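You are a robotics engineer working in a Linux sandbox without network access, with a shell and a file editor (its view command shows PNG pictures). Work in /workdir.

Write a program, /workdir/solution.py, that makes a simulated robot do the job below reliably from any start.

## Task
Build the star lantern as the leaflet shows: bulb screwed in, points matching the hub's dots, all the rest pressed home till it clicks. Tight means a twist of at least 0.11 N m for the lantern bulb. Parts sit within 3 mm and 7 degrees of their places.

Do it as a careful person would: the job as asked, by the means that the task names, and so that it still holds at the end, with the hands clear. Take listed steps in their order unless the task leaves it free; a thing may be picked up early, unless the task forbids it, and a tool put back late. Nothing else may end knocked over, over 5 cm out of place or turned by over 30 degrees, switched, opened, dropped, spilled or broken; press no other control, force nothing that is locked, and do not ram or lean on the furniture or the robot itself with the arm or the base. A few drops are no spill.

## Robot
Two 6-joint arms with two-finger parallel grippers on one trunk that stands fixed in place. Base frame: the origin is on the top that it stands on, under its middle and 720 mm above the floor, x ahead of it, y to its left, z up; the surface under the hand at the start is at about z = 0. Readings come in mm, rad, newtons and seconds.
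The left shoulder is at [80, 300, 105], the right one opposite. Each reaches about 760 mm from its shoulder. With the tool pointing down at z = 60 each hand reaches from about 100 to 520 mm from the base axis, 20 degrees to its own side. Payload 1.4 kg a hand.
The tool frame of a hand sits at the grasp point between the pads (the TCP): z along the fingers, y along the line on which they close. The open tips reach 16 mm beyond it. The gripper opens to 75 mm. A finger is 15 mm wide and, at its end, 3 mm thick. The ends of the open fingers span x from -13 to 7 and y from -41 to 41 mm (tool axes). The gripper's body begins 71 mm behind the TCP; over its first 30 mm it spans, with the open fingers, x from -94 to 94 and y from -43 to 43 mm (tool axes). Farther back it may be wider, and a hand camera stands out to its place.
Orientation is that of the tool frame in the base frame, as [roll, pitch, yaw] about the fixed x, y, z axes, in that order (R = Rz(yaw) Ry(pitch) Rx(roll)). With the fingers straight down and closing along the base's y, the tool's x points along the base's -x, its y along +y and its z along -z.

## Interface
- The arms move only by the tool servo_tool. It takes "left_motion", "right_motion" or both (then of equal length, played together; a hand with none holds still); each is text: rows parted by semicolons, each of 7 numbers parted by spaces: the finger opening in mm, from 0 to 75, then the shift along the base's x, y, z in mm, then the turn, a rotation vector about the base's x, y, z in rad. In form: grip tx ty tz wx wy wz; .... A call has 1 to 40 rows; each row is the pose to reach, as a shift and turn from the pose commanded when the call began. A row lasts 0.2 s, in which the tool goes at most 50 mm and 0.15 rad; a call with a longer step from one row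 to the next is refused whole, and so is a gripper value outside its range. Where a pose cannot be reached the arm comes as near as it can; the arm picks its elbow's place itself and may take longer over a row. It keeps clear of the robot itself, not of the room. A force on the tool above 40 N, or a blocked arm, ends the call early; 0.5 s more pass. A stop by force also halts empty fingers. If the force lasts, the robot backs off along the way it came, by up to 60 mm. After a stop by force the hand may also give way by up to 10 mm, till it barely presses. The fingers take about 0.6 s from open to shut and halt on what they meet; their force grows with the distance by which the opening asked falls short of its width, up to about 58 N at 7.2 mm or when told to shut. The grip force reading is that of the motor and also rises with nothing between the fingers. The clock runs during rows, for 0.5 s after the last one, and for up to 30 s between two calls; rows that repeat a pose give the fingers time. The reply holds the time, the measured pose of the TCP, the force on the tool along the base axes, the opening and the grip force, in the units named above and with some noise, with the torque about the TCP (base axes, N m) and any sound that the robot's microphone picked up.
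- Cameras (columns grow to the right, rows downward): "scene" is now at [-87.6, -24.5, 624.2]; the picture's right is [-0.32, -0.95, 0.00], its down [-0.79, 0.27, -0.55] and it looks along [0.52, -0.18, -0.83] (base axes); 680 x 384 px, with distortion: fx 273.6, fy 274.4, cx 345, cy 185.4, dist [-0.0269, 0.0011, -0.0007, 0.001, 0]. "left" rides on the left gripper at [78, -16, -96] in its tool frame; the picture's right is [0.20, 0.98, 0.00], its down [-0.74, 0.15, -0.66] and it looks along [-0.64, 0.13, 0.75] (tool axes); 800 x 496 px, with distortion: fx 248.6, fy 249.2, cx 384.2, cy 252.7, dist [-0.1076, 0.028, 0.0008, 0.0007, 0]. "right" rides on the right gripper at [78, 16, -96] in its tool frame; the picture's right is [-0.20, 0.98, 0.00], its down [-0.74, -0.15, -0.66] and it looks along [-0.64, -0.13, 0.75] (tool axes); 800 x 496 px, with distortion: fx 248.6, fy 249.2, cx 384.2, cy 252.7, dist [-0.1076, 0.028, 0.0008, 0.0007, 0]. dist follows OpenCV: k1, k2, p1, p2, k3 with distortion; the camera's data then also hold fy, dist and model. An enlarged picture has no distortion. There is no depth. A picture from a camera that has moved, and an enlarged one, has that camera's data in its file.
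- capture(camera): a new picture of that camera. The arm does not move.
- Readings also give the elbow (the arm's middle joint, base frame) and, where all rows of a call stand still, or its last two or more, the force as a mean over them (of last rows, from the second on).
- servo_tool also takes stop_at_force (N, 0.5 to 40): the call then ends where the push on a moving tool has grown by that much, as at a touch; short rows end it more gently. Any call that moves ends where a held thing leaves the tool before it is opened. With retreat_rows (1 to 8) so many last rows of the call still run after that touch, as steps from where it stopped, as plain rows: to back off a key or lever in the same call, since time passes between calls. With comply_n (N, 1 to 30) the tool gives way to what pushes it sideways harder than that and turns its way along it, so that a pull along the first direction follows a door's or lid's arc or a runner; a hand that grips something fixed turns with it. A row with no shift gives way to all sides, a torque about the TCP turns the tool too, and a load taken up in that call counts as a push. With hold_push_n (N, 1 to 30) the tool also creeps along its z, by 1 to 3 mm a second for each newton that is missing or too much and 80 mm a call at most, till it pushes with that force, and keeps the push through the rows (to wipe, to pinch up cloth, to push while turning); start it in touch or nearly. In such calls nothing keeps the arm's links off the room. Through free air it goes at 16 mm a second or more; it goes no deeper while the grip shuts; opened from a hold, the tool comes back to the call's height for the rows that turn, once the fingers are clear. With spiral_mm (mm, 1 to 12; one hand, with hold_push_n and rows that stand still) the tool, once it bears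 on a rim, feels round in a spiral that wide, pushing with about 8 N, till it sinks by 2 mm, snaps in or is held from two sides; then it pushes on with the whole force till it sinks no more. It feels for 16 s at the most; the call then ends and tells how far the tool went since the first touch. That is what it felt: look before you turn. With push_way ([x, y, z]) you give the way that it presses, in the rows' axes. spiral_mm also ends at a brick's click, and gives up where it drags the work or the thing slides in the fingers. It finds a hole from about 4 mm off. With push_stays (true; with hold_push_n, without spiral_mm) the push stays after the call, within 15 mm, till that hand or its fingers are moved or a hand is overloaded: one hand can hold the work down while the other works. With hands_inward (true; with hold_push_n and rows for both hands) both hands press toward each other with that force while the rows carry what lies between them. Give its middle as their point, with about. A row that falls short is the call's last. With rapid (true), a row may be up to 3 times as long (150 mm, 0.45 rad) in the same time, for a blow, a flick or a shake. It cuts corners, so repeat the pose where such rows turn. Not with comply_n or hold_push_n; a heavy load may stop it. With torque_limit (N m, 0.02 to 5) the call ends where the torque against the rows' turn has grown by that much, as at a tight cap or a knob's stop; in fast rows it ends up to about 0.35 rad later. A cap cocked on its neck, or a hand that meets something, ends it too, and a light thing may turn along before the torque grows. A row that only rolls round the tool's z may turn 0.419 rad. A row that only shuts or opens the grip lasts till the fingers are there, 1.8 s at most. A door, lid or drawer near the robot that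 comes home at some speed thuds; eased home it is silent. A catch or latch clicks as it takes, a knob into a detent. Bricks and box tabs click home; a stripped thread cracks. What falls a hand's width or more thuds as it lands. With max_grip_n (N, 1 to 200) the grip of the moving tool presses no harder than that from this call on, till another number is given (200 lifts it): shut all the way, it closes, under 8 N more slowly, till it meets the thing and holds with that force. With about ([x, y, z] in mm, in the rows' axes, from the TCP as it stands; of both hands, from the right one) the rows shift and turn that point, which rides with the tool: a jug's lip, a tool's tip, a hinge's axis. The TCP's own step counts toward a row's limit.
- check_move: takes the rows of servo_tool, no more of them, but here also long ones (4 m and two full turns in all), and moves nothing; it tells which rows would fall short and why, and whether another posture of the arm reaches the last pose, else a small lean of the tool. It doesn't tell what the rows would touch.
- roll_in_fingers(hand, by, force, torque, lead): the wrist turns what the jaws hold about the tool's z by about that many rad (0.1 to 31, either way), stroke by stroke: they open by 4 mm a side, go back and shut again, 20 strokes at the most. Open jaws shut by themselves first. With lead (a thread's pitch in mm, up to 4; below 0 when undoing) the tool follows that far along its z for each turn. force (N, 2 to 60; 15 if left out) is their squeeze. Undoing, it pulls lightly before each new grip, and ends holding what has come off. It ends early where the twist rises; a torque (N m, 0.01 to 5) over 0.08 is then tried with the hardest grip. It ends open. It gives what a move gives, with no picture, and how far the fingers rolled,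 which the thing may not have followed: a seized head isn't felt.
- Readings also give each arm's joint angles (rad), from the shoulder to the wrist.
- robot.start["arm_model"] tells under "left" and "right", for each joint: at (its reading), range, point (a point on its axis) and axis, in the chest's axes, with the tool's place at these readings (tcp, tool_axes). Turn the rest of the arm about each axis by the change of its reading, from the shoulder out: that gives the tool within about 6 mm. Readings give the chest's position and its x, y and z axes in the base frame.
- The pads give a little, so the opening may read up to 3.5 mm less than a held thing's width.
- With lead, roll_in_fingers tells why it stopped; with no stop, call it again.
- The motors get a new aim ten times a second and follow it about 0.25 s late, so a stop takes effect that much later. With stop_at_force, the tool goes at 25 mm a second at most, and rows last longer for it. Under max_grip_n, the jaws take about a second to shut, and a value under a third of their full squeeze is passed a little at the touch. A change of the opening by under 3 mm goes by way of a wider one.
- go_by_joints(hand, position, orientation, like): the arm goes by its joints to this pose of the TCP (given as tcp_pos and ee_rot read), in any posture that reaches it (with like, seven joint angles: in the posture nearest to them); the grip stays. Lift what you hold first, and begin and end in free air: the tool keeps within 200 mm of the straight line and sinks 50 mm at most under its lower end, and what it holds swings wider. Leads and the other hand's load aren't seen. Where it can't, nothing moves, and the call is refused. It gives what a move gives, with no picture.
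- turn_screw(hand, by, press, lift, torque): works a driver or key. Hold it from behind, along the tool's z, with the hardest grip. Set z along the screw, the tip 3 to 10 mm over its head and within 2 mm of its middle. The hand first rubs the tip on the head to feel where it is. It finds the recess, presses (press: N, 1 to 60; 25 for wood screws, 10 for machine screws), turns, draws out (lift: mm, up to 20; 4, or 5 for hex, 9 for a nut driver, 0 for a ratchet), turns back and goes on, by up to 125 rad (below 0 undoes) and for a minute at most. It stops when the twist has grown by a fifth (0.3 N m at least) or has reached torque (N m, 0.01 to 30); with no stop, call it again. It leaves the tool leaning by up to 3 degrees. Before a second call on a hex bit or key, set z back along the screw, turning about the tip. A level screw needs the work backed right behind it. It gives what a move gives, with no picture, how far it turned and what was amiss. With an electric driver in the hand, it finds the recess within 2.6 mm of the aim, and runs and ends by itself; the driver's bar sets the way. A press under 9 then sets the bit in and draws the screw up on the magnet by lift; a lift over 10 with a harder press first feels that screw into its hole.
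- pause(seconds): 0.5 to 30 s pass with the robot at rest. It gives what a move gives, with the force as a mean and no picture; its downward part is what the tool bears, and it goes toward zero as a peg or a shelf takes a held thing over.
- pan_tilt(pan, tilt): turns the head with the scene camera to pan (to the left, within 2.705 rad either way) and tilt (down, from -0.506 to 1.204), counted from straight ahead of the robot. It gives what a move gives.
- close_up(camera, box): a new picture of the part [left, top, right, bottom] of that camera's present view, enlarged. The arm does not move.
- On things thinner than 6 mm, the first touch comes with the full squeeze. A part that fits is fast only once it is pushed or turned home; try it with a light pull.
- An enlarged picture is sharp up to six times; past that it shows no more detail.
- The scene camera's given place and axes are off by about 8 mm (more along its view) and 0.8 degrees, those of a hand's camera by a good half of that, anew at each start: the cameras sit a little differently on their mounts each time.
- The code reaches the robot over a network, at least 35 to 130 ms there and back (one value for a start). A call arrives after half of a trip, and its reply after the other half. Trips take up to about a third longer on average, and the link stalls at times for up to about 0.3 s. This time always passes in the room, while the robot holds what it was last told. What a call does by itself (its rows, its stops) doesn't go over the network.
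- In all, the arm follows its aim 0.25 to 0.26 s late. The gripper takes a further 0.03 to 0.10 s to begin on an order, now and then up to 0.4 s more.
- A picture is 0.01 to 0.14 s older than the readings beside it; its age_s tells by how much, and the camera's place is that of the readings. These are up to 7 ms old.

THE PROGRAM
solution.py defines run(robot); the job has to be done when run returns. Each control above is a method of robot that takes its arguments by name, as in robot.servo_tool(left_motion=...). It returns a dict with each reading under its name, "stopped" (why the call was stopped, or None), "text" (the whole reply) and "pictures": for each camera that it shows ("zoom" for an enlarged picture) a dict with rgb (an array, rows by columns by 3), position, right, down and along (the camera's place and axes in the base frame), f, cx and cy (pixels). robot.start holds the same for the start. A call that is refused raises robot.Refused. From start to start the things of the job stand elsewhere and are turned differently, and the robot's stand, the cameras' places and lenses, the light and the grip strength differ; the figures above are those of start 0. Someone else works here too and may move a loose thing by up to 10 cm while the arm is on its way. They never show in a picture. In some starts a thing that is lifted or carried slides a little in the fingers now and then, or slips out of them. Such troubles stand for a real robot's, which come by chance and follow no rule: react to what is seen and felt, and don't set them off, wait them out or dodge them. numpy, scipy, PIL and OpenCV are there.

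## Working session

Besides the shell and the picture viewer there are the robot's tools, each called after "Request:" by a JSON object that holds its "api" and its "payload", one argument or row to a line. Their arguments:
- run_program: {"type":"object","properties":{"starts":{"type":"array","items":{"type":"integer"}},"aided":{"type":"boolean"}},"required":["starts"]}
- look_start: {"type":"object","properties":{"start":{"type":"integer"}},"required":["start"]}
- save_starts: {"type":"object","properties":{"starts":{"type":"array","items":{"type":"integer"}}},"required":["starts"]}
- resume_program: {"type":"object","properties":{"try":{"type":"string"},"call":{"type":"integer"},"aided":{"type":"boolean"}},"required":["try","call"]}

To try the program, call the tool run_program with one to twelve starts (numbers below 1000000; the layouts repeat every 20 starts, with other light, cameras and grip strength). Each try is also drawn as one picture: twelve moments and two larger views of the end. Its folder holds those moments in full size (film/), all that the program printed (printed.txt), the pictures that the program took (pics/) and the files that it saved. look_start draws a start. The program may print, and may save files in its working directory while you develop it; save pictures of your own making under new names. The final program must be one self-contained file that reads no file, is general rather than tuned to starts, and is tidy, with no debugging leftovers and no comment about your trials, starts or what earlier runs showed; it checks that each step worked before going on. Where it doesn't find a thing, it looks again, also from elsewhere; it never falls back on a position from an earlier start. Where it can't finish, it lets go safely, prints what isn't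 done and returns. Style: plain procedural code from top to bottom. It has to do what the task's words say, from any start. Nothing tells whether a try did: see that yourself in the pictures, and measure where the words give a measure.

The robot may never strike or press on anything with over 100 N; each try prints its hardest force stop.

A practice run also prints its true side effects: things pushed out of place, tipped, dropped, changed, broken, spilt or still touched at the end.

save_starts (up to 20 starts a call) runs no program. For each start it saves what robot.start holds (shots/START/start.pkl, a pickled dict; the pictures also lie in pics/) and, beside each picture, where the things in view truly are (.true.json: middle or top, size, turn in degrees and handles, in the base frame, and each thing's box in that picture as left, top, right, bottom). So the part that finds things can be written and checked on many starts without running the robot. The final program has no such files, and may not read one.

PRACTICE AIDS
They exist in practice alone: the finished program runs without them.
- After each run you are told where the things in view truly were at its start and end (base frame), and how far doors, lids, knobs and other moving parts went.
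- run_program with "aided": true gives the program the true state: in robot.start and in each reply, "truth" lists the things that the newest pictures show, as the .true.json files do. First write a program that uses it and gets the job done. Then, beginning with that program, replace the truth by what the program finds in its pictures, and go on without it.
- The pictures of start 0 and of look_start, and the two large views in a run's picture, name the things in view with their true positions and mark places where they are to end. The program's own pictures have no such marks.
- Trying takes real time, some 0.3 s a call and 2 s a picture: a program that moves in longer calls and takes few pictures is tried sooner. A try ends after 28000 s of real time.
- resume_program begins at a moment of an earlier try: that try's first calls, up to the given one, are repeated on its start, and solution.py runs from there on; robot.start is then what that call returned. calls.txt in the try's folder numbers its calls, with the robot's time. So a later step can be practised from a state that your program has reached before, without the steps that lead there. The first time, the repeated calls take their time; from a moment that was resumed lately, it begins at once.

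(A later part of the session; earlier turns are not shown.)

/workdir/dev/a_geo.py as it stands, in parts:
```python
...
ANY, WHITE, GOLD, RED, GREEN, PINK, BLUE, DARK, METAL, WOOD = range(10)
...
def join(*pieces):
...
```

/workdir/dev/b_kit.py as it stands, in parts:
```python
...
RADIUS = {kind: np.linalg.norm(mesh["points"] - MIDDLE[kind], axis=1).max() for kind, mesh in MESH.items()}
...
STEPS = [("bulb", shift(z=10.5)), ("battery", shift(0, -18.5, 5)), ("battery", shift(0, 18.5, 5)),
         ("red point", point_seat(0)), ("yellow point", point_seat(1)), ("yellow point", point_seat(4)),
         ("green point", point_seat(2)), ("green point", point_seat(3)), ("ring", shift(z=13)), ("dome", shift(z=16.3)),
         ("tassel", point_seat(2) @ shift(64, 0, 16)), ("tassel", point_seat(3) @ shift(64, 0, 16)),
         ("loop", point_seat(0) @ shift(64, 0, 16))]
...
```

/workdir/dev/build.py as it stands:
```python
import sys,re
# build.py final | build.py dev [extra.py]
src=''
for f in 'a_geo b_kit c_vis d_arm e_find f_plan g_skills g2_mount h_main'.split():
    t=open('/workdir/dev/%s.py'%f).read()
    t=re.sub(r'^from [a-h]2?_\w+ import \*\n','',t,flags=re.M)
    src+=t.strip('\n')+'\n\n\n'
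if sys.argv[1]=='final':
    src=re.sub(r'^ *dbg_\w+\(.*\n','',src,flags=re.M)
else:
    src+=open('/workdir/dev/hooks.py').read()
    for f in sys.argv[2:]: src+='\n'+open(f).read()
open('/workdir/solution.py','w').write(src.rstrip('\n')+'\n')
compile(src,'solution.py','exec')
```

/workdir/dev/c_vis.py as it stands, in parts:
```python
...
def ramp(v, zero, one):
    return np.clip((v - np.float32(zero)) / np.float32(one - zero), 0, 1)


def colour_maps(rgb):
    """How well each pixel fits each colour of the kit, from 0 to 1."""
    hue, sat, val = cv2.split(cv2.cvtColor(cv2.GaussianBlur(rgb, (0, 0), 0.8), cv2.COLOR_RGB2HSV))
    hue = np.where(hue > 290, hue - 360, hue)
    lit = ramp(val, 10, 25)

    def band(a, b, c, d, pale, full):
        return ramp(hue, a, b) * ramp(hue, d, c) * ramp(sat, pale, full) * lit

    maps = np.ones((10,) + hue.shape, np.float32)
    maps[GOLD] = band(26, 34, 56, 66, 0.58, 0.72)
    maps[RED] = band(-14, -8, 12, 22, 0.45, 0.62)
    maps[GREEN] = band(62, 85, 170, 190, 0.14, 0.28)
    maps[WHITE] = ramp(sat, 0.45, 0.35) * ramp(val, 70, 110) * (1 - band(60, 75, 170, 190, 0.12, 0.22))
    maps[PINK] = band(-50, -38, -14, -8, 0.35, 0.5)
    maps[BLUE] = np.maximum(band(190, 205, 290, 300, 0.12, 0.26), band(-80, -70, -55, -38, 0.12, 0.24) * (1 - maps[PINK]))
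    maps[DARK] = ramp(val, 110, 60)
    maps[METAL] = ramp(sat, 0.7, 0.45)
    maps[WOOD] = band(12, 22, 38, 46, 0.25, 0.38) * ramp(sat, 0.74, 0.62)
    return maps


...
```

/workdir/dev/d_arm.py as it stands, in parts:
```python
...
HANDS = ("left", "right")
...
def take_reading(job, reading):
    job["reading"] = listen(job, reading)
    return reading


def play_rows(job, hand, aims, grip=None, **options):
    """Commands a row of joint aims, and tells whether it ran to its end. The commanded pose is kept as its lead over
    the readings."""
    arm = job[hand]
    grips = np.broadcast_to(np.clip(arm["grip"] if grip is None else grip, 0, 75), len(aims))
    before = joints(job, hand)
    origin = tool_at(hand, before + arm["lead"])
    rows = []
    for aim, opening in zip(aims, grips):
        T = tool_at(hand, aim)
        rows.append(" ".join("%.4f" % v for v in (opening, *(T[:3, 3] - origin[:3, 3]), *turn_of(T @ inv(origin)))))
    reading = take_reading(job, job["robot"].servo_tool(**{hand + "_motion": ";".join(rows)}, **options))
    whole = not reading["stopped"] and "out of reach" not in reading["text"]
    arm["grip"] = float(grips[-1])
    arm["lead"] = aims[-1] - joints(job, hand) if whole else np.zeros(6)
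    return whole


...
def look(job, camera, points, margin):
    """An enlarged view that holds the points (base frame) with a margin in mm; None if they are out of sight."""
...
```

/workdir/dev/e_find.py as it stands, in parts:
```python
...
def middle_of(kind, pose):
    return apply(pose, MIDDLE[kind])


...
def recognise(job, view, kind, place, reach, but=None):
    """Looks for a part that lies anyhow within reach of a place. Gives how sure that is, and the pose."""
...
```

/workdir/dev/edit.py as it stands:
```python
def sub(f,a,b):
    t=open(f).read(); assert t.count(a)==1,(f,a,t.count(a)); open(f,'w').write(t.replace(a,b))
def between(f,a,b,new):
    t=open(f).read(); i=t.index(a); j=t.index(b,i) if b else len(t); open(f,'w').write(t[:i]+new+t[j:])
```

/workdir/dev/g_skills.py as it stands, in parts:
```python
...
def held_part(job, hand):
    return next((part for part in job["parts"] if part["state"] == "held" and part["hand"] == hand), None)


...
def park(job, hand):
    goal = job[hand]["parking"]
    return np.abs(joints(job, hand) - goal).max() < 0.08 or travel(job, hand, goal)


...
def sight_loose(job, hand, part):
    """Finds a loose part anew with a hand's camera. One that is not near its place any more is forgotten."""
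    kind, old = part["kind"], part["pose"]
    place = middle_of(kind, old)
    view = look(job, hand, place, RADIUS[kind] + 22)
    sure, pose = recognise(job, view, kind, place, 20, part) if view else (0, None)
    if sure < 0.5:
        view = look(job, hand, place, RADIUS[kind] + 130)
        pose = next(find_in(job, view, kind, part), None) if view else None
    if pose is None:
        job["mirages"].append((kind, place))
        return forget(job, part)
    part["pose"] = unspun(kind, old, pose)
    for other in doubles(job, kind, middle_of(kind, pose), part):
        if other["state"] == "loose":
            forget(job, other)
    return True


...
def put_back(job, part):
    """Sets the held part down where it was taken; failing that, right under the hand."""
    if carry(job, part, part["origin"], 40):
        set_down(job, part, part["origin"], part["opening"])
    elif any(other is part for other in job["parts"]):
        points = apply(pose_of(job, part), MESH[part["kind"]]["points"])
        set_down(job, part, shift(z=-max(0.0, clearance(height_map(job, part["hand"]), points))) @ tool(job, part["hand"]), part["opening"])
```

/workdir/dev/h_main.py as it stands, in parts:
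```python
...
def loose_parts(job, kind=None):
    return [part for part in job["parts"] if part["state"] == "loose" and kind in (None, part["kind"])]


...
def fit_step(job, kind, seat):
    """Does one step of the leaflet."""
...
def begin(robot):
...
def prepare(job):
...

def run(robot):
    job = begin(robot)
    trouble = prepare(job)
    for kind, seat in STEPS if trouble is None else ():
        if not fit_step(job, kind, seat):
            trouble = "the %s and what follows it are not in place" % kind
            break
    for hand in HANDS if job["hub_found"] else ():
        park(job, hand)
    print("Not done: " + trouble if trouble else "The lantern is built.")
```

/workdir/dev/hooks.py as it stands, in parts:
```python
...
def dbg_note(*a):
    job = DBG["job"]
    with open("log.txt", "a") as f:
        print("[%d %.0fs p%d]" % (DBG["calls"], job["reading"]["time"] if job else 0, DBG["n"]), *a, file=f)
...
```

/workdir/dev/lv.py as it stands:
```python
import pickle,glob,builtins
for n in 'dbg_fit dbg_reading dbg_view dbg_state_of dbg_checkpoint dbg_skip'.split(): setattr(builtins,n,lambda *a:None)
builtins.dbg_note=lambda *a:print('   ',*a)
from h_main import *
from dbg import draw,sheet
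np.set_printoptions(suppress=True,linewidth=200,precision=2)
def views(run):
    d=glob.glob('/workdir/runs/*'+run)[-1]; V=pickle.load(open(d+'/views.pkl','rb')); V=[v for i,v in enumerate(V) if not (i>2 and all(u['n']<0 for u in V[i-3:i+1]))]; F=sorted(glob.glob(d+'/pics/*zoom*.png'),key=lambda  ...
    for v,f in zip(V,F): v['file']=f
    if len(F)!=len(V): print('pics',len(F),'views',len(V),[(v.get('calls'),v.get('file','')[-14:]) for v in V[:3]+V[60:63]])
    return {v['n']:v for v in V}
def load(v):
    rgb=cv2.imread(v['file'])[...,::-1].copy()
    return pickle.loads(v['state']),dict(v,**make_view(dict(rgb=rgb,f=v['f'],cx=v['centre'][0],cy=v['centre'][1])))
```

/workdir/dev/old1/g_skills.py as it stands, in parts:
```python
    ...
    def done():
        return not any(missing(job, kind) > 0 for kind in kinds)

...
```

View /workdir/pics/a.png

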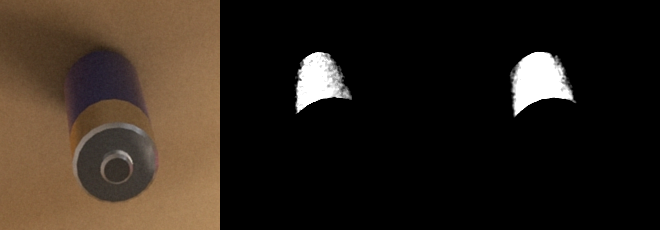

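```bash
cd /workdir/dev; ./r <<'EOF'
from edit import *
between('c_vis.py','    hue, sat, val = cv2.split(','    hue = np.where','''    rgb = cv2.GaussianBlur(rgb, (0, 0), 0.8)
    (red, green, blue), (hue, sat, val) = cv2.split(rgb), cv2.split(cv2.cvtColor(rgb, cv2.COLOR_RGB2HSV))
''')
between('c_vis.py','    maps[BLUE] =','    maps[DARK]','''    maps[BLUE] = ramp((blue - green) / (blue + green + 10), 0.02, 0.07) * ramp(blue / (red + 1), 0.68, 0.85)
''')
sub('g_skills.py','    if sure < 0.5:\n        view = look(job, hand, place, RADIUS[kind] + 130)','    if sure < 0.43:\n        view = look(job, hand, place, RADIUS[kind] + 130)')
EOF
./r <<'EOF'
from lv import *
V=views('019_start5'); job,view=load(V[89]); part=loose_parts(job,'battery')[0]; print(recognise(job,view,'battery',middle_of('battery',part['pose']),20,part)[0])
EOF
seq 0 19 | xargs -P 8 -n 1 python3 t_plan.py 2>&1 | sort -n | sed -E 's/\([0-9,-]+\)//g' | cut -c1-200; nproc
```

```text
       guess battery score 0.65 quality 0.54 sure 0.59 [ 142.6 -475.5   12.8] [-0.06 -0.01  1.  ]
       guess battery score 0.67 quality 0.53 sure 0.60 [ 142.6 -475.5   12.9] [-0.05 -0.03  1.  ]
0.5959158380994805
0 [ 383. -100.] bul:r1 bat:r4 bat:r0 red:l16* yel:l3 yel:l7* gre:l3 gre:l8* rin:r0 dom:r1 tas:r1 tas:r18* loo:r1 54s
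1 [ 383. -200.] bul:r0 bat:r3 bat:r6 red:r5* yel:r7 ASIDE:rin:r5* yel:l11* gre:r2 ASIDE:tas:r19* gre:l10* rin:r0 dom:r3 tas:r12 tas:r17* loo:r1 99s
2 [333. 150.] bul:l0 bat:l0 bat:l3 red:l5* yel:l3 yel:l5 gre:l2 gre:l2 rin:l3 dom:r4 tas:l11 tas:r19* loo:l4 63s
3 [ 383. -200.] bul:r0 bat:r0 bat:? red:r7 yel:r2 yel:r2 gre:r2 gre:l8* rin:r0 dom:r1 tas:r17* tas:r19* loo:r1 66s
4 [333. -50.] bul:r0 bat:r5 bat:r0 red:l11* yel:l3 ASIDE:rin:r5* yel:l7 gre:l2 gre:l5 rin:r0 dom:r1 tas:r1 tas:r6 loo:r4 9s
5 [ 383. -200.] bul:r0 bat:r0 bat:r0 red:l10* yel:r2 yel:r3 ASIDE:tas:r17* gre:r2 gre:l8* rin:r0 dom:r1 tas:r8* tas:r11 loo:r1 89s
6 [ 383. -200.] bul:r4 bat:r0 bat:r0 ASIDE:tas:r18* red:r10* ASIDE:gre:l6* yel:r2 yel:l20* gre:r2 gre:l8* rin:r0 dom:r1 tas:r0 tas:r11 loo:r1 80s
7 [ 383. -100.] bul:r1 bat:r4 bat:r0 red:l8* yel:l5 yel:l8* gre:r2 gre:r5 rin:r0 dom:r1 tas:r11 tas:r12 loo:r1 70s
8 [ 283. -200.] bul:r0 bat:r0 bat:? red:r2 yel:r1 yel:l7* gre:r7 gre:l14* rin:r0 dom:r0 tas:r1 tas:r15 loo:r0 49s
9 [ 383. -200.] bul:r1 bat:r0 bat:r0 red:l6* yel:r4 ASIDE:rin:r5* yel:r3 gre:r4 gre:l9* rin:r0 dom:r1 tas:r0 tas:r5 loo:r1 16s
10 [ 283. -100.] bul:r0 bat:r5 bat:r0 red:l7 yel:l4 ASIDE:dom:r5* yel:l7* ASIDE:gre:l6* gre:r2 ASIDE:rin:r5* gre:l5 rin:r0 dom:r0 tas:r1 tas:r17 loo:r1 62s
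11 [ 383. -100.] bul:r0 bat:r4 bat:r2 red:l9* yel:l3 yel:l6* gre:l3 gre:r4 rin:r0 dom:r1 ASIDE:tas:r18* tas:r11 tas:r36* loo:r1 80s
12 [ 383. -200.] bul:r1 bat:r0 bat:r0 red:r0 ASIDE:yel:r9* yel:r2 yel:r5 gre:r2 gre:l8* rin:r1 dom:r1 tas:r17* tas:r19* loo:r1 70s
13 [ 383. -100.] bul:r1 bat:r4 bat:? red:l8* yel:l3 yel:r3 gre:l3 gre:l8* rin:r0 dom:r1 tas:r3 tas:r11 loo:r1 54s
14 [333. 150.] bul:l3 bat:r5 bat:r7* red:l1 yel:l1 yel:l7* gre:l3 gre:l7 rin:l1 dom:r4 tas:r6* tas:l17* loo:l4 60s
15 [ 383. -100.] bul:r0 bat:r4 bat:l5 red:l8* yel:l3 yel:r3 gre:l3 gre:l23* rin:r0 dom:r1 tas:r0 tas:r4 loo:r1 16s
16 [ 383. -100.] bul:r0 bat:r4 bat:r24* red:l11* ASIDE:yel:l9* yel:l3 yel:r1 gre:l3 gre:r4 rin:r0 dom:r1 tas:r2 tas:r4 loo:r1 19s
17 [ 383. -200.] bul:r0 bat:r0 bat:r0 red:l7* yel:r3 yel:l7* gre:r2 ASIDE:rin:r5* gre:r3 rin:r0 dom:r3 tas:r1 tas:r17* loo:r1 40s
18 [ 333. -250.] bul:r0 bat:r0 bat:r0 red:r1 yel:r1 yel:r2 gre:r2 ASIDE:tas:r19* gre:l8* rin:r0 dom:r2 tas:r1 tas:r1 loo:r1 33s
19 [ 283. -200.] bul:r0 bat:r0 bat:r0 red:r8 yel:l4 yel:r4 gre:r2 gre:l9* rin:r0 dom:r1 tas:r1 tas:r9 loo:r0 25s
2
```

```bash
cd /workdir/dev; ./r <<'EOF'
from edit import *
sub('d_arm.py','''    reading = take_reading(job, job["robot"].servo_tool(**{hand + "_motion": ";".join(rows)}, **options))
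''','''    try:
        reading = take_reading(job, job["robot"].servo_tool(**{hand + "_motion": ";".join(rows)}, **options))
    except job["robot"].Refused:
        dbg_note("REFUSED", rows)
        return False
''')
between('h_main.py','def run(robot):',None,'''def build(job):
    """Does the leaflet's steps in their order, and tells what is not done."""
    trouble = prepare(job)
    if trouble:
        return trouble
    for number, (kind, seat) in enumerate(STEPS):
        if not fit_step(job, kind, seat):
            return "still to be fitted: " + ", ".join(kind for kind, _ in STEPS[number:])
    return None


def run(robot):
    job = begin(robot)
    try:
        trouble = build(job)
    except robot.Refused as refusal:
        trouble = "the robot refused a call (%s)" % refusal
    for hand in HANDS:
        if held_part(job, hand):
            put_back(job, held_part(job, hand))
        if "parking" in job[hand]:
            park(job, hand)
    print("Not done: " + trouble if trouble else "The lantern is built.")
''')
EOF
python3 build.py dev
```

```text
(no output)
```

Request:
{"api": "run_program", "payload": {
  "starts": [9,10,12,14,15,17,18,19,21,26,28,36],
  "aided": true
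}}

```text
start 9: the program ran to its end; ended at 953 s after 794 calls; force stops 0; side effects: none; picture: runs/020_start9/film.png
truly, at the start (base frame, mm): red star point middle [456.0, 237.0, 13.0], turned 18.0 degrees; yellow star point middle [484.0, -69.0, 22.0], turned -114.0 degrees; yellow star point middle [249.0, -228.0, 22.0], turned 154.0 degrees; green star point middle [326.0, 158.0, 22.0], turned -4.0 degrees; green star point middle [240.0, -1.0, 22.0], turned 15.0 degrees; lantern bulb middle [496.0, -145.0, 26.0], turned 36.0 degrees; short battery middle [366.0, -603.0, 15.0], turned -131.0 degrees; short battery middle [309.0, -329.0, 24.0], turned -162.0 degrees; locking ring middle [419.0, -349.0, 19.0], turned -160.0 degrees; lantern dome middle [405.0, -530.0, 39.0], turned -90.0 degrees; tassel middle [205.0, -408.0, 10.0], turned 105.0 degrees; tassel middle [427.0, -619.0, 9.0], turned -48.0 degrees; hanging loop middle [276.0, -530.0, 30.0], turned -90.0 degrees; lantern hub middle [377.0, -200.0, 19.0], turned -90.0 degrees; black project board middle [385.0, -200.0, 15.0], turned -90.0 degrees; small yellow t-shirt middle [656.0, -121.0, 32.0], its own corners (two of the hem, then the upper outer ends) [[577.0, -125.0, 1.0], [649.0, -117.0, 1.0], [705.0, -219.0, 1.0], [601.0, -44.0, 1.0]], the middle of its top edge [740.0, -144.0, 5.0], 21% lying open
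truly, at the end (base frame, mm): red star point middle [456.0, 237.0, 13.0], turned 18.0 degrees; yellow star point middle [484.0, -70.0, 22.0], turned -114.0 degrees; yellow star point middle [248.0, -228.0, 22.0], turned 154.0 degrees; green star point middle [326.0, 158.0, 22.0], turned -4.0 degrees; green star point middle [240.0, -2.0, 22.0], turned 15.0 degrees; lantern bulb middle [348.0, -619.0, 31.0], turned -130.0 degrees; short battery middle [361.0, -604.0, 33.0], turned -131.0 degrees; short battery middle [336.0, -632.0, 25.0], turned 60.0 degrees; locking ring middle [419.0, -349.0, 19.0], turned -160.0 degrees; lantern dome middle [405.0, -530.0, 39.0], turned -90.0 degrees; tassel middle [205.0, -408.0, 10.0], turned 105.0 degrees; tassel middle [428.0, -620.0, 9.0], turned -47.0 degrees; hanging loop middle [276.0, -530.0, 30.0], turned -90.0 degrees; lantern hub middle [344.0, -613.0, 16.0], turned -131.0 degrees; black project board middle [385.0, -200.0, 15.0], turned -90.0 degrees
FAILED battery
Not done: still to be fitted: battery, red point, yellow point, yellow point, green point, green point, ring, dome, tassel, tassel, loop

start 10: the program ran to its end; ended at 1030 s after 742 calls; force stops 0; side effects: none; picture: runs/020_start10/film.png
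truly, at the start (base frame, mm): red star point middle [363.0, 155.0, 22.0], turned -90.0 degrees; yellow star point middle [505.0, 170.0, 13.0], turned -15.0 degrees; yellow star point middle [334.0, 324.0, 13.0], turned 76.0 degrees; green star point middle [176.0, 242.0, 22.0], turned 66.0 degrees; green star point middle [146.0, 20.0, 22.0], turned 63.0 degrees; lantern bulb middle [278.0, -491.0, 17.0], turned 130.0 degrees; short battery middle [386.0, -220.0, 24.0], turned 135.0 degrees; short battery middle [332.0, -515.0, 15.0], turned 135.0 degrees; locking ring middle [136.0, -162.0, 19.0], turned 120.0 degrees; lantern dome middle [311.0, -222.0, 39.0], turned 73.0 degrees; tassel middle [93.0, -472.0, 12.0], turned -60.0 degrees; tassel middle [160.0, -316.0, 18.0], turned 85.0 degrees; hanging loop middle [176.0, -430.0, 30.0], turned -90.0 degrees; star lantern leaflet middle [553.0, -410.0, 133.0], turned -90.0 degrees; small yellow t-shirt middle [556.0, -21.0, 32.0], its own corners (two of the hem, then the upper outer ends) [[477.0, -25.0, 1.0], [549.0, -17.0, 1.0], [605.0, -119.0, 1.0], [501.0, 56.0, 1.0]], the middle of its top edge [640.0, -44.0, 5.0], 21% lying open; lantern hub middle [277.0, -100.0, 19.0], turned -90.0 degrees
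truly, at the end (base frame, mm): red star point middle [362.0, -99.0, 22.0], turned -89.0 degrees; yellow star point middle [307.0, -25.0, 22.0], turned -18.0 degrees; yellow star point middle [309.0, -175.0, 22.0], turned -161.0 degrees; green star point middle [221.0, -148.0, 22.0], turned 128.0 degrees; green star point middle [218.0, -55.0, 22.0], turned 56.0 degrees; locking ring middle [283.0, -100.0, 32.0], turned 121.0 degrees; lantern dome middle [283.0, -100.0, 55.0], turned -180.0 degrees; tassel middle [165.0, -19.0, 22.0], turned 54.0 degrees; tassel middle [169.0, -187.0, 22.0], turned 126.0 degrees; hanging loop middle [409.0, -98.0, 30.0], turned -90.0 degrees; star lantern leaflet middle [553.0, -410.0, 133.0], turned -90.0 degrees
The lantern is built.

start 12: the program ran to its end; ended at 821 s after 608 calls; force stops 0; side effects: none; picture: runs/020_start12/film.png
truly, at the start (base frame, mm): red star point middle [328.0, -41.0, 22.0], turned -81.0 degrees; yellow star point middle [457.0, -36.0, 22.0], turned 134.0 degrees; yellow star point middle [235.0, 131.0, 22.0], turned -32.0 degrees; green star point middle [406.0, 206.0, 17.0], turned 44.0 degrees; green star point middle [155.0, -130.0, 13.0], turned -132.0 degrees; lantern bulb middle [520.0, -202.0, 26.0], turned 69.0 degrees; short battery middle [283.0, -364.0, 24.0], turned 57.0 degrees; short battery middle [292.0, -619.0, 15.0], turned 151.0 degrees; locking ring middle [394.0, -631.0, 10.0], turned -57.0 degrees; lantern dome middle [72.0, -478.0, 30.0], turned -116.0 degrees; tassel middle [382.0, -404.0, 18.0], turned 83.0 degrees; tassel middle [176.0, -331.0, 9.0], turned -140.0 degrees; hanging loop middle [276.0, -530.0, 30.0], turned -90.0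 degrees; lantern hub middle [377.0, -200.0, 19.0], turned -90.0 degrees; black project board middle [385.0, -200.0, 15.0], turned -90.0 degrees; small yellow t-shirt middle [656.0, -121.0, 32.0], its own corners (two of the hem, then the upper outer ends) [[577.0, -125.0, 1.0], [649.0, -117.0, 1.0], [705.0, -219.0, 1.0], [601.0, -44.0, 1.0]], the middle of its top edge [740.0, -144.0, 5.0], 21% lying open
truly, at the end (base frame, mm): red star point middle [462.0, -199.0, 22.0], turned -88.0 degrees; yellow star point middle [407.0, -125.0, 22.0], turned -18.0 degrees; yellow star point middle [407.0, -275.0, 22.0], turned -162.0 degrees; green star point middle [319.0, -247.0, 22.0], turned 126.0 degrees; green star point middle [318.0, -155.0, 22.0], turned 56.0 degrees; locking ring middle [383.0, -200.0, 32.0], turned 93.0 degrees; lantern dome middle [383.0, -200.0, 55.0], turned 155.0 degrees; tassel middle [267.0, -284.0, 22.0], turned 124.0 degrees; tassel middle [266.0, -118.0, 22.0], turned 54.0 degrees; hanging loop middle [509.0, -198.0, 30.0], turned -90.0 degrees; lantern hub middle [377.0, -200.0, 19.0], turned -90.0 degrees; black project board middle [385.0, -200.0, 15.0], turned -90.0 degrees
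The lantern is built.

start 14: the program ran to its end; ended at 140 s after 123 calls; force stops 0; side effects: none; picture: runs/020_start14/film.png
truly, at the start (base frame, mm): red star point middle [490.0, 445.0, 22.0], turned -153.0 degrees; yellow star point middle [406.0, 313.0, 22.0], turned -179.0 degrees; yellow star point middle [373.0, 550.0, 18.0], turned 179.0 degrees; green star point middle [260.0, 297.0, 22.0], turned -37.0 degrees; green star point middle [162.0, 303.0, 19.0], turned 177.0 degrees; lantern bulb middle [272.0, -184.0, 26.0], turned 11.0 degrees; short battery middle [334.0, -149.0, 24.0], turned -148.0 degrees; short battery middle [236.0, -302.0, 15.0], turned 115.0 degrees; locking ring middle [355.0, -65.0, 19.0], turned -90.0 degrees; lantern dome middle [436.0, -228.0, 39.0], turned 26.0 degrees; tassel middle [118.0, 121.0, 9.0], turned -23.0 degrees; tassel middle [109.0, -28.0, 9.0], turned -60.0 degrees; hanging loop middle [226.0, -180.0, 30.0], turned -90.0 degrees; lantern hub middle [327.0, 150.0, 19.0], turned -90.0 degrees; black project board middle [335.0, 150.0, 15.0], turned -90.0 degrees; small yellow t-shirt middle [606.0, 229.0, 32.0], its own corners (two of the hem, then the upper outer ends) [[527.0, 225.0, 1.0], [599.0, 233.0, 1.0], [655.0, 131.0, 1.0], [551.0, 306.0, 1.0]], the middle of its top edge [690.0, 206.0, 5.0], 21% lying open
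truly, at the end (base frame, mm): red star point middle [490.0, 445.0, 22.0], turned -152.0 degrees; yellow star point middle [406.0, 312.0, 22.0], turned -179.0 degrees; yellow star point middle [373.0, 550.0, 18.0], turned 179.0 degrees; green star point middle [260.0, 297.0, 22.0], turned -37.0 degrees; green star point middle [161.0, 303.0, 19.0], turned 177.0 degrees; lantern bulb middle [333.0, 150.0, 40.0], turned 76.0 degrees; short battery middle [334.0, -149.0, 24.0], turned -148.0 degrees; locking ring middle [355.0, -65.0, 19.0], turned -90.0 degrees; lantern dome middle [436.0, -228.0, 39.0], turned 26.0 degrees; tassel middle [118.0, 121.0, 9.0], turned -23.0 degrees; star lantern leaflet middle [603.0, -160.0, 133.0], turned -90.0 degrees; lantern hub middle [327.0, 150.0, 19.0], turned -90.0 degrees; black project board middle [335.0, 150.0, 15.0], turned -90.0 degrees
FAILED bulb
Not done: still to be fitted: bulb, battery, battery, red point, yellow point, yellow point, green point, green point, ring, dome, tassel, tassel, loop

start 15: the program ran to its end; ended at 824 s after 623 calls; force stops 0; side effects: none; picture: runs/020_start15/film.png
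truly, at the start (base frame, mm): red star point middle [393.0, 290.0, 20.0], turned 2.0 degrees; yellow star point middle [514.0, 319.0, 13.0], turned 108.0 degrees; yellow star point middle [187.0, -33.0, 15.0], turned 118.0 degrees; green star point middle [194.0, 144.0, 16.0], turned 145.0 degrees; green star point middle [571.0, 177.0, 16.0], turned -3.0 degrees; lantern bulb middle [338.0, -185.0, 26.0], turned -26.0 degrees; short battery middle [505.0, -33.0, 24.0], turned 171.0 degrees; short battery middle [216.0, -242.0, 15.0], turned -107.0 degrees; locking ring middle [405.0, -315.0, 19.0], turned -90.0 degrees; lantern dome middle [499.0, -211.0, 39.0], turned 3.0 degrees; tassel middle [225.0, -202.0, 17.0], turned 91.0 degrees; tassel middle [351.0, -524.0, 9.0], turned 29.0 degrees; hanging loop middle [276.0, -430.0, 30.0], turned -90.0 degrees; lantern hub middle [377.0, -100.0, 19.0], turned -90.0 degrees; black project board middle [385.0, -100.0, 15.0], turned -90.0 degrees; star lantern leaflet middle [653.0, -410.0, 133.0], turned -90.0 degrees
truly, at the end (base frame, mm): red star point middle [463.0, -101.0, 22.0], turned -91.0 degrees; yellow star point middle [408.0, -175.0, 22.0], turned -162.0 degrees; yellow star point middle [407.0, -25.0, 22.0], turned -17.0 degrees; green star point middle [319.0, -55.0, 22.0], turned 55.0 degrees; green star point middle [320.0, -148.0, 22.0], turned 127.0 degrees; short battery middle [383.0, -82.0, 30.0], turned 148.0 degrees; locking ring middle [383.0, -100.0, 32.0], turned -90.0 degrees; lantern dome middle [383.0, -100.0, 55.0], turned -12.0 degrees; tassel middle [267.0, -17.0, 22.0], turned 53.0 degrees; tassel middle [269.0, -186.0, 22.0], turned 126.0 degrees; hanging loop middle [509.0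, -103.0, 30.0], turned -92.0 degrees
The lantern is built.

start 17: the program ran to its end; ended at 302 s after 340 calls; force stops 0; side effects: none; picture: runs/020_start17/film.png
truly, at the start (base frame, mm): red star point middle [531.0, 190.0, 20.0], turned -156.0 degrees; yellow star point middle [384.0, 241.0, 13.0], turned -105.0 degrees; yellow star point middle [223.0, -64.0, 22.0], turned 76.0 degrees; green star point middle [210.0, 38.0, 18.0], turned 173.0 degrees; green star point middle [348.0, -38.0, 22.0], turned -134.0 degrees; lantern bulb middle [466.0, -453.0, 26.0], turned 38.0 degrees; short battery middle [493.0, -348.0, 24.0], turned 37.0 degrees; short battery middle [251.0, -418.0, 24.0], turned 2.0 degrees; locking ring middle [230.0, -253.0, 19.0], turned 54.0 degrees; lantern dome middle [444.0, -615.0, 35.0], turned 70.0 degrees; tassel middle [186.0, -478.0, 9.0], turned -173.0 degrees; tassel middle [329.0, -507.0, 18.0], turned 19.0 degrees; hanging loop middle [276.0, -530.0, 30.0], turned -90.0 degrees; lantern hub middle [377.0, -200.0, 19.0], turned -90.0 degrees; black project board middle [385.0, -200.0, 15.0], turned -90.0 degrees
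truly, at the end (base frame, mm): red star point middle [532.0, 191.0, 20.0], turned -156.0 degrees; yellow star point middle [384.0, 241.0, 13.0], turned -105.0 degrees; yellow star point middle [224.0, -64.0, 22.0], turned 76.0 degrees; green star point middle [210.0, 38.0, 18.0], turned 173.0 degrees; green star point middle [348.0, -38.0, 22.0], turned -134.0 degrees; lantern bulb middle [462.0, -451.0, 45.0], turned 41.0 degrees; short battery middle [494.0, -348.0, 24.0], turned 37.0 degrees; short battery middle [252.0, -418.0, 24.0], turned 2.0 degrees; locking ring middle [230.0, -253.0, 19.0], turned 54.0 degrees; lantern dome middle [444.0, -615.0, 35.0], turned 70.0 degrees; tassel middle [186.0, -478.0, 9.0], turned -173.0 degrees; tassel middle [330.0, -508.0, 18.0], turned 19.0 degrees; hanging loop middle [277.0, -530.0, 30.0], turned -90.0 degrees; lantern hub middle [460.0, -455.0, 24.0], turned -48.0 degrees; black project board middle [385.0, -200.0, 15.0], turned -90.0 degrees
FAILED bulb
Not done: still to be fitted: bulb, battery, battery, red point, yellow point, yellow point, green point, green point, ring, dome, tassel, tassel, loop

start 18: the program ran to its end; ended at 826 s after 607 calls; force stops 0; side effects: none; picture: runs/020_start18/film.png
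truly, at the start (base frame, mm): red star point middle [146.0, 127.0, 17.0], turned -108.0 degrees; yellow star point middle [417.0, -68.0, 22.0], turned 8.0 degrees; yellow star point middle [170.0, -193.0, 21.0], turned -78.0 degrees; green star point middle [302.0, -41.0, 22.0], turned -166.0 degrees; green star point middle [316.0, 199.0, 13.0], turned -39.0 degrees; lantern bulb middle [433.0, -381.0, 26.0], turned 5.0 degrees; short battery middle [291.0, -371.0, 24.0], turned 111.0 degrees; short battery middle [183.0, -639.0, 15.0], turned 179.0 degrees; locking ring middle [355.0, -465.0, 19.0], turned -90.0 degrees; lantern dome middle [418.0, -606.0, 39.0], turned -67.0 degrees; tassel middle [200.0, -302.0, 18.0], turned -67.0 degrees; tassel middle [134.0, -473.0, 9.0], turned -83.0 degrees; hanging loop middle [226.0, -580.0, 30.0], turned -90.0 degrees; lantern hub middle [327.0, -250.0, 19.0], turned -90.0 degrees; black project board middle [335.0, -250.0, 15.0], turned -90.0 degrees; small yellow t-shirt middle [606.0, -171.0, 32.0], its own corners (two of the hem, then the upper outer ends) [[527.0, -175.0, 1.0], [599.0, -167.0, 1.0], [655.0, -269.0, 1.0], [551.0, -94.0, 1.0]], the middle of its top edge [690.0, -194.0, 5.0], 21% lying open
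truly, at the end (base frame, mm): red star point middle [413.0, -250.0, 22.0], turned -91.0 degrees; yellow star point middle [358.0, -325.0, 22.0], turned -162.0 degrees; yellow star point middle [358.0, -175.0, 22.0], turned -18.0 degrees; green star point middle [269.0, -204.0, 22.0], turned 55.0 degrees; green star point middle [270.0, -297.0, 22.0], turned 127.0 degrees; locking ring middle [334.0, -250.0, 32.0], turned -90.0 degrees; lantern dome middle [334.0, -250.0, 55.0], turned 37.0 degrees; tassel middle [219.0, -335.0, 22.0], turned 126.0 degrees; tassel middle [217.0, -167.0, 22.0], turned 54.0 degrees; hanging loop middle [460.0, -251.0, 30.0], turned -91.0 degrees; lantern hub middle [328.0, -250.0, 19.0], turned -89.0 degrees; black project board middle [336.0, -250.0, 15.0], turned -90.0 degrees
The lantern is built.

start 19: the program ran to its end; ended at 998 s after 731 calls; force stops 0; side effects: none; picture: runs/020_start19/film.png
truly, at the start (base frame, mm): red star point middle [480.0, 44.0, 16.0], turned -69.0 degrees; yellow star point middle [224.0, -41.0, 22.0], turned 128.0 degrees; yellow star point middle [192.0, 140.0, 22.0], turned 169.0 degrees; green star point middle [386.0, 175.0, 22.0], turned -138.0 degrees; green star point middle [374.0, -120.0, 22.0], turned 180.0 degrees; lantern bulb middle [413.0, -321.0, 26.0], turned -25.0 degrees; short battery middle [231.0, -304.0, 24.0], turned -155.0 degrees; short battery middle [406.0, -361.0, 24.0], turned 104.0 degrees; locking ring middle [313.0, -391.0, 19.0], turned 86.0 degrees; lantern dome middle [361.0, -609.0, 35.0], turned 159.0 degrees; tassel middle [97.0, -577.0, 9.0], turned 178.0 degrees; tassel middle [63.0, -513.0, 9.0], turned -77.0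 degrees; hanging loop middle [176.0, -530.0, 30.0], turned -90.0 degrees; lantern hub middle [277.0, -200.0, 19.0], turned -90.0 degrees; black project board middle [285.0, -200.0, 15.0], turned -90.0 degrees; small yellow t-shirt middle [556.0, -121.0, 32.0], its own corners (two of the hem, then the upper outer ends) [[477.0, -125.0, 1.0], [549.0, -117.0, 1.0], [605.0, -219.0, 1.0], [501.0, -44.0, 1.0]], the middle of its top edge [640.0, -144.0, 5.0], 21% lying open
truly, at the end (base frame, mm): red star point middle [363.0, -200.0, 22.0], turned -89.0 degrees; yellow star point middle [308.0, -125.0, 22.0], turned -18.0 degrees; yellow star point middle [308.0, -275.0, 22.0], turned -162.0 degrees; green star point middle [220.0, -247.0, 22.0], turned 126.0 degrees; green star point middle [219.0, -154.0, 22.0], turned 54.0 degrees; locking ring middle [284.0, -200.0, 32.0], turned 85.0 degrees; lantern dome middle [284.0, -200.0, 55.0], turned -89.0 degrees; tassel middle [168.0, -285.0, 22.0], turned 125.0 degrees; tassel middle [167.0, -116.0, 22.0], turned 54.0 degrees; hanging loop middle [409.0, -200.0, 30.0], turned -91.0 degrees; lantern hub middle [278.0, -200.0, 19.0], turned -90.0 degrees; black project board middle [285.0, -200.0, 15.0], turned -90.0 degrees; star lantern leaflet middle [555.0, -566.0, 133.0], turned -90.0 degrees
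The lantern is built.

start 21: the program ran to its end; ended at 1073 s after 799 calls; force stops 0; side effects: none; picture: runs/020_start21/film.png
truly, at the start (base frame, mm): red star point middle [177.0, -148.0, 13.0], turned 89.0 degrees; yellow star point middle [481.0, 27.0, 22.0], turned 26.0 degrees; yellow star point middle [322.0, 155.0, 22.0], turned -70.0 degrees; green star point middle [521.0, 226.0, 13.0], turned -170.0 degrees; green star point middle [346.0, -55.0, 22.0], turned 111.0 degrees; lantern bulb middle [174.0, -371.0, 17.0], turned 81.0 degrees; short battery middle [534.0, -451.0, 24.0], turned 40.0 degrees; short battery middle [510.0, -484.0, 24.0], turned -13.0 degrees; locking ring middle [438.0, -350.0, 19.0], turned -49.0 degrees; lantern dome middle [452.0, -595.0, 37.0], turned -121.0 degrees; tassel middle [197.0, -233.0, 9.0], turned -148.0 degrees; tassel middle [265.0, -234.0, 18.0], turned -15.0 degrees; hanging loop middle [276.0, -530.0, 30.0], turned -90.0 degrees; lantern hub middle [377.0, -200.0, 19.0], turned -90.0 degrees; black project board middle [385.0, -200.0, 15.0], turned -90.0 degrees
truly, at the end (base frame, mm): red star point middle [463.0, -200.0, 22.0], turned -90.0 degrees; yellow star point middle [408.0, -124.0, 22.0], turned -18.0 degrees; yellow star point middle [408.0, -275.0, 22.0], turned -162.0 degrees; green star point middle [320.0, -247.0, 22.0], turned 126.0 degrees; green star point middle [319.0, -155.0, 22.0], turned 56.0 degrees; locking ring middle [384.0, -200.0, 32.0], turned -4.0 degrees; lantern dome middle [384.0, -200.0, 55.0], turned -83.0 degrees; tassel middle [268.0, -285.0, 22.0], turned 127.0 degrees; tassel middle [266.0, -118.0, 22.0], turned 54.0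 degrees; hanging loop middle [510.0, -200.0, 30.0], turned -92.0 degrees; lantern hub middle [378.0, -200.0, 19.0], turned -90.0 degrees
The lantern is built.

start 26: the program ran to its end; ended at 143 s after 125 calls; force stops 0; side effects: none; picture: runs/020_start26/film.png
truly, at the start (base frame, mm): red star point middle [498.0, 20.0, 22.0], turned 150.0 degrees; yellow star point middle [234.0, -89.0, 22.0], turned -132.0 degrees; yellow star point middle [639.0, 120.0, 13.0], turned 61.0 degrees; green star point middle [424.0, 206.0, 18.0], turned 153.0 degrees; green star point middle [382.0, -69.0, 22.0], turned 130.0 degrees; lantern bulb middle [520.0, -61.0, 26.0], turned -4.0 degrees; short battery middle [288.0, -272.0, 24.0], turned -161.0 degrees; short battery middle [318.0, -517.0, 24.0], turned 31.0 degrees; locking ring middle [435.0, -497.0, 19.0], turned 21.0 degrees; lantern dome middle [205.0, -376.0, 36.0], turned 33.0 degrees; tassel middle [500.0, -211.0, 18.0], turned 21.0 degrees; tassel middle [207.0, -283.0, 10.0], turned 105.0 degrees; hanging loop middle [276.0, -530.0, 30.0], turned -90.0 degrees; lantern hub middle [377.0, -200.0, 19.0], turned -90.0 degrees; black project board middle [385.0, -200.0, 15.0], turned -90.0 degrees; small yellow t-shirt middle [656.0, -121.0, 32.0], its own corners (two of the hem, then the upper outer ends) [[577.0, -125.0, 1.0], [649.0, -117.0, 1.0], [705.0, -219.0, 1.0], [601.0, -44.0, 1.0]], the middle of its top edge [740.0, -144.0, 5.0], 21% lying open
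truly, at the end (base frame, mm): red star point middle [498.0, 20.0, 22.0], turned 150.0 degrees; yellow star point middle [234.0, -89.0, 22.0], turned -132.0 degrees; yellow star point middle [639.0, 120.0, 13.0], turned 61.0 degrees; green star point middle [424.0, 206.0, 18.0], turned 153.0 degrees; green star point middle [382.0, -69.0, 22.0], turned 130.0 degrees; lantern bulb middle [430.0, -31.0, 18.0], turned 72.0 degrees; short battery middle [288.0, -272.0, 24.0], turned -161.0 degrees; short battery middle [318.0, -517.0, 24.0], turned 31.0 degrees; locking ring middle [435.0, -497.0, 19.0], turned 21.0 degrees; lantern dome middle [205.0, -376.0, 36.0], turned 33.0 degrees; tassel middle [500.0, -211.0, 18.0], turned 21.0 degrees; tassel middle [207.0, -283.0, 10.0], turned 105.0 degrees; hanging loop middle [276.0, -530.0, 30.0], turned -90.0 degrees; lantern hub middle [377.0, -200.0, 19.0], turned -90.0 degrees; black project board middle [385.0, -200.0, 15.0], turned -90.0 degrees
FAILED bulb
Not done: still to be fitted: bulb, battery, battery, red point, yellow point, yellow point, green point, green point, ring, dome, tassel, tassel, loop

start 28: the program ran to its end; ended at 1012 s after 719 calls; force stops 0; side effects: none; picture: runs/020_start28/film.png
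truly, at the start (base frame, mm): red star point middle [415.0, -77.0, 22.0], turned 9.0 degrees; yellow star point middle [422.0, 161.0, 22.0], turned 26.0 degrees; yellow star point middle [131.0, -107.0, 22.0], turned -135.0 degrees; green star point middle [225.0, 172.0, 22.0], turned 169.0 degrees; green star point middle [114.0, 27.0, 20.0], turned -119.0 degrees; lantern bulb middle [295.0, -623.0, 17.0], turned -131.0 degrees; short battery middle [266.0, -343.0, 24.0], turned 159.0 degrees; locking ring middle [321.0, -445.0, 19.0], turned 81.0 degrees; lantern dome middle [179.0, -600.0, 36.0], turned 88.0 degrees; tassel middle [123.0, -447.0, 18.0], turned -27.0 degrees; tassel middle [177.0, -344.0, 18.0], turned 130.0 degrees; hanging loop middle [176.0, -530.0, 30.0], turned -90.0 degrees; lantern hub middle [277.0, -200.0, 19.0], turned -90.0 degrees; black project board middle [285.0, -200.0, 15.0], turned -90.0 degrees; small yellow t-shirt middle [556.0, -121.0, 32.0], its own corners (two of the hem, then the upper outer ends) [[477.0, -125.0, 1.0], [549.0, -117.0, 1.0], [605.0, -219.0, 1.0], [501.0, -44.0, 1.0]], the middle of its top edge [640.0, -144.0, 5.0], 21% lying open; star lantern leaflet middle [553.0, -510.0, 133.0], turned -90.0 degrees
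truly, at the end (base frame, mm): red star point middle [363.0, -199.0, 22.0], turned -89.0 degrees; yellow star point middle [308.0, -276.0, 22.0], turned -162.0 degrees; yellow star point middle [307.0, -125.0, 22.0], turned -18.0 degrees; green star point middle [220.0, -247.0, 22.0], turned 126.0 degrees; green star point middle [219.0, -155.0, 22.0], turned 55.0 degrees; locking ring middle [284.0, -200.0, 32.0], turned 81.0 degrees; lantern dome middle [284.0, -200.0, 55.0], turned -145.0 degrees; tassel middle [166.0, -118.0, 22.0], turned 55.0 degrees; tassel middle [168.0, -286.0, 22.0], turned 127.0 degrees; hanging loop middle [410.0, -198.0, 30.0], turned -89.0 degrees; lantern hub middle [278.0, -201.0, 19.0], turned -90.0 degrees; black project board middle [285.0, -200.0, 15.0], turned -90.0 degrees; star lantern leaflet middle [553.0, -510.0, 133.0], turned -90.0 degrees
The lantern is built.

start 36: the program ran to its end; ended at 824 s after 646 calls; force stops 0; side effects: none; picture: runs/020_start36/film.png
truly, at the start (base frame, mm): red star point middle [565.0, 149.0, 19.0], turned -74.0 degrees; yellow star point middle [461.0, 25.0, 22.0], turned 96.0 degrees; yellow star point middle [244.0, 173.0, 22.0], turned -31.0 degrees; green star point middle [524.0, 257.0, 22.0], turned 103.0 degrees; green star point middle [138.0, -15.0, 13.0], turned -97.0 degrees; lantern bulb middle [234.0, -173.0, 26.0], turned -14.0 degrees; short battery middle [460.0, -499.0, 6.0], turned -180.0 degrees; short battery middle [344.0, -430.0, 24.0], turned -161.0 degrees; locking ring middle [411.0, -284.0, 19.0], turned 180.0 degrees; lantern dome middle [275.0, -270.0, 39.0], turned -66.0 degrees; tassel middle [182.0, -48.0, 9.0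], turned 149.0 degrees; tassel middle [404.0, -515.0, 12.0], turned -2.0 degrees; hanging loop middle [276.0, -430.0, 30.0], turned -90.0 degrees; lantern hub middle [377.0, -100.0, 19.0], turned -90.0 degrees; black project board middle [385.0, -100.0, 15.0], turned -90.0 degrees; small yellow t-shirt middle [656.0, -21.0, 32.0], its own corners (two of the hem, then the upper outer ends) [[577.0, -25.0, 1.0], [649.0, -17.0, 1.0], [705.0, -119.0, 1.0], [601.0, 56.0, 1.0]], the middle of its top edge [740.0, -44.0, 5.0], 21% lying open
truly, at the end (base frame, mm): red star point middle [463.0, -100.0, 22.0], turned -90.0 degrees; yellow star point middle [408.0, -25.0, 22.0], turned -18.0 degrees; yellow star point middle [408.0, -175.0, 22.0], turned -162.0 degrees; green star point middle [319.0, -55.0, 22.0], turned 55.0 degrees; green star point middle [320.0, -147.0, 22.0], turned 127.0 degrees; locking ring middle [384.0, -100.0, 32.0], turned 179.0 degrees; lantern dome middle [384.0, -100.0, 55.0], turned 67.0 degrees; tassel middle [267.0, -17.0, 22.0], turned 53.0 degrees; tassel middle [269.0, -185.0, 22.0], turned 126.0 degrees; hanging loop middle [510.0, -100.0, 31.0], turned -88.0 degrees
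The lantern is built.
```

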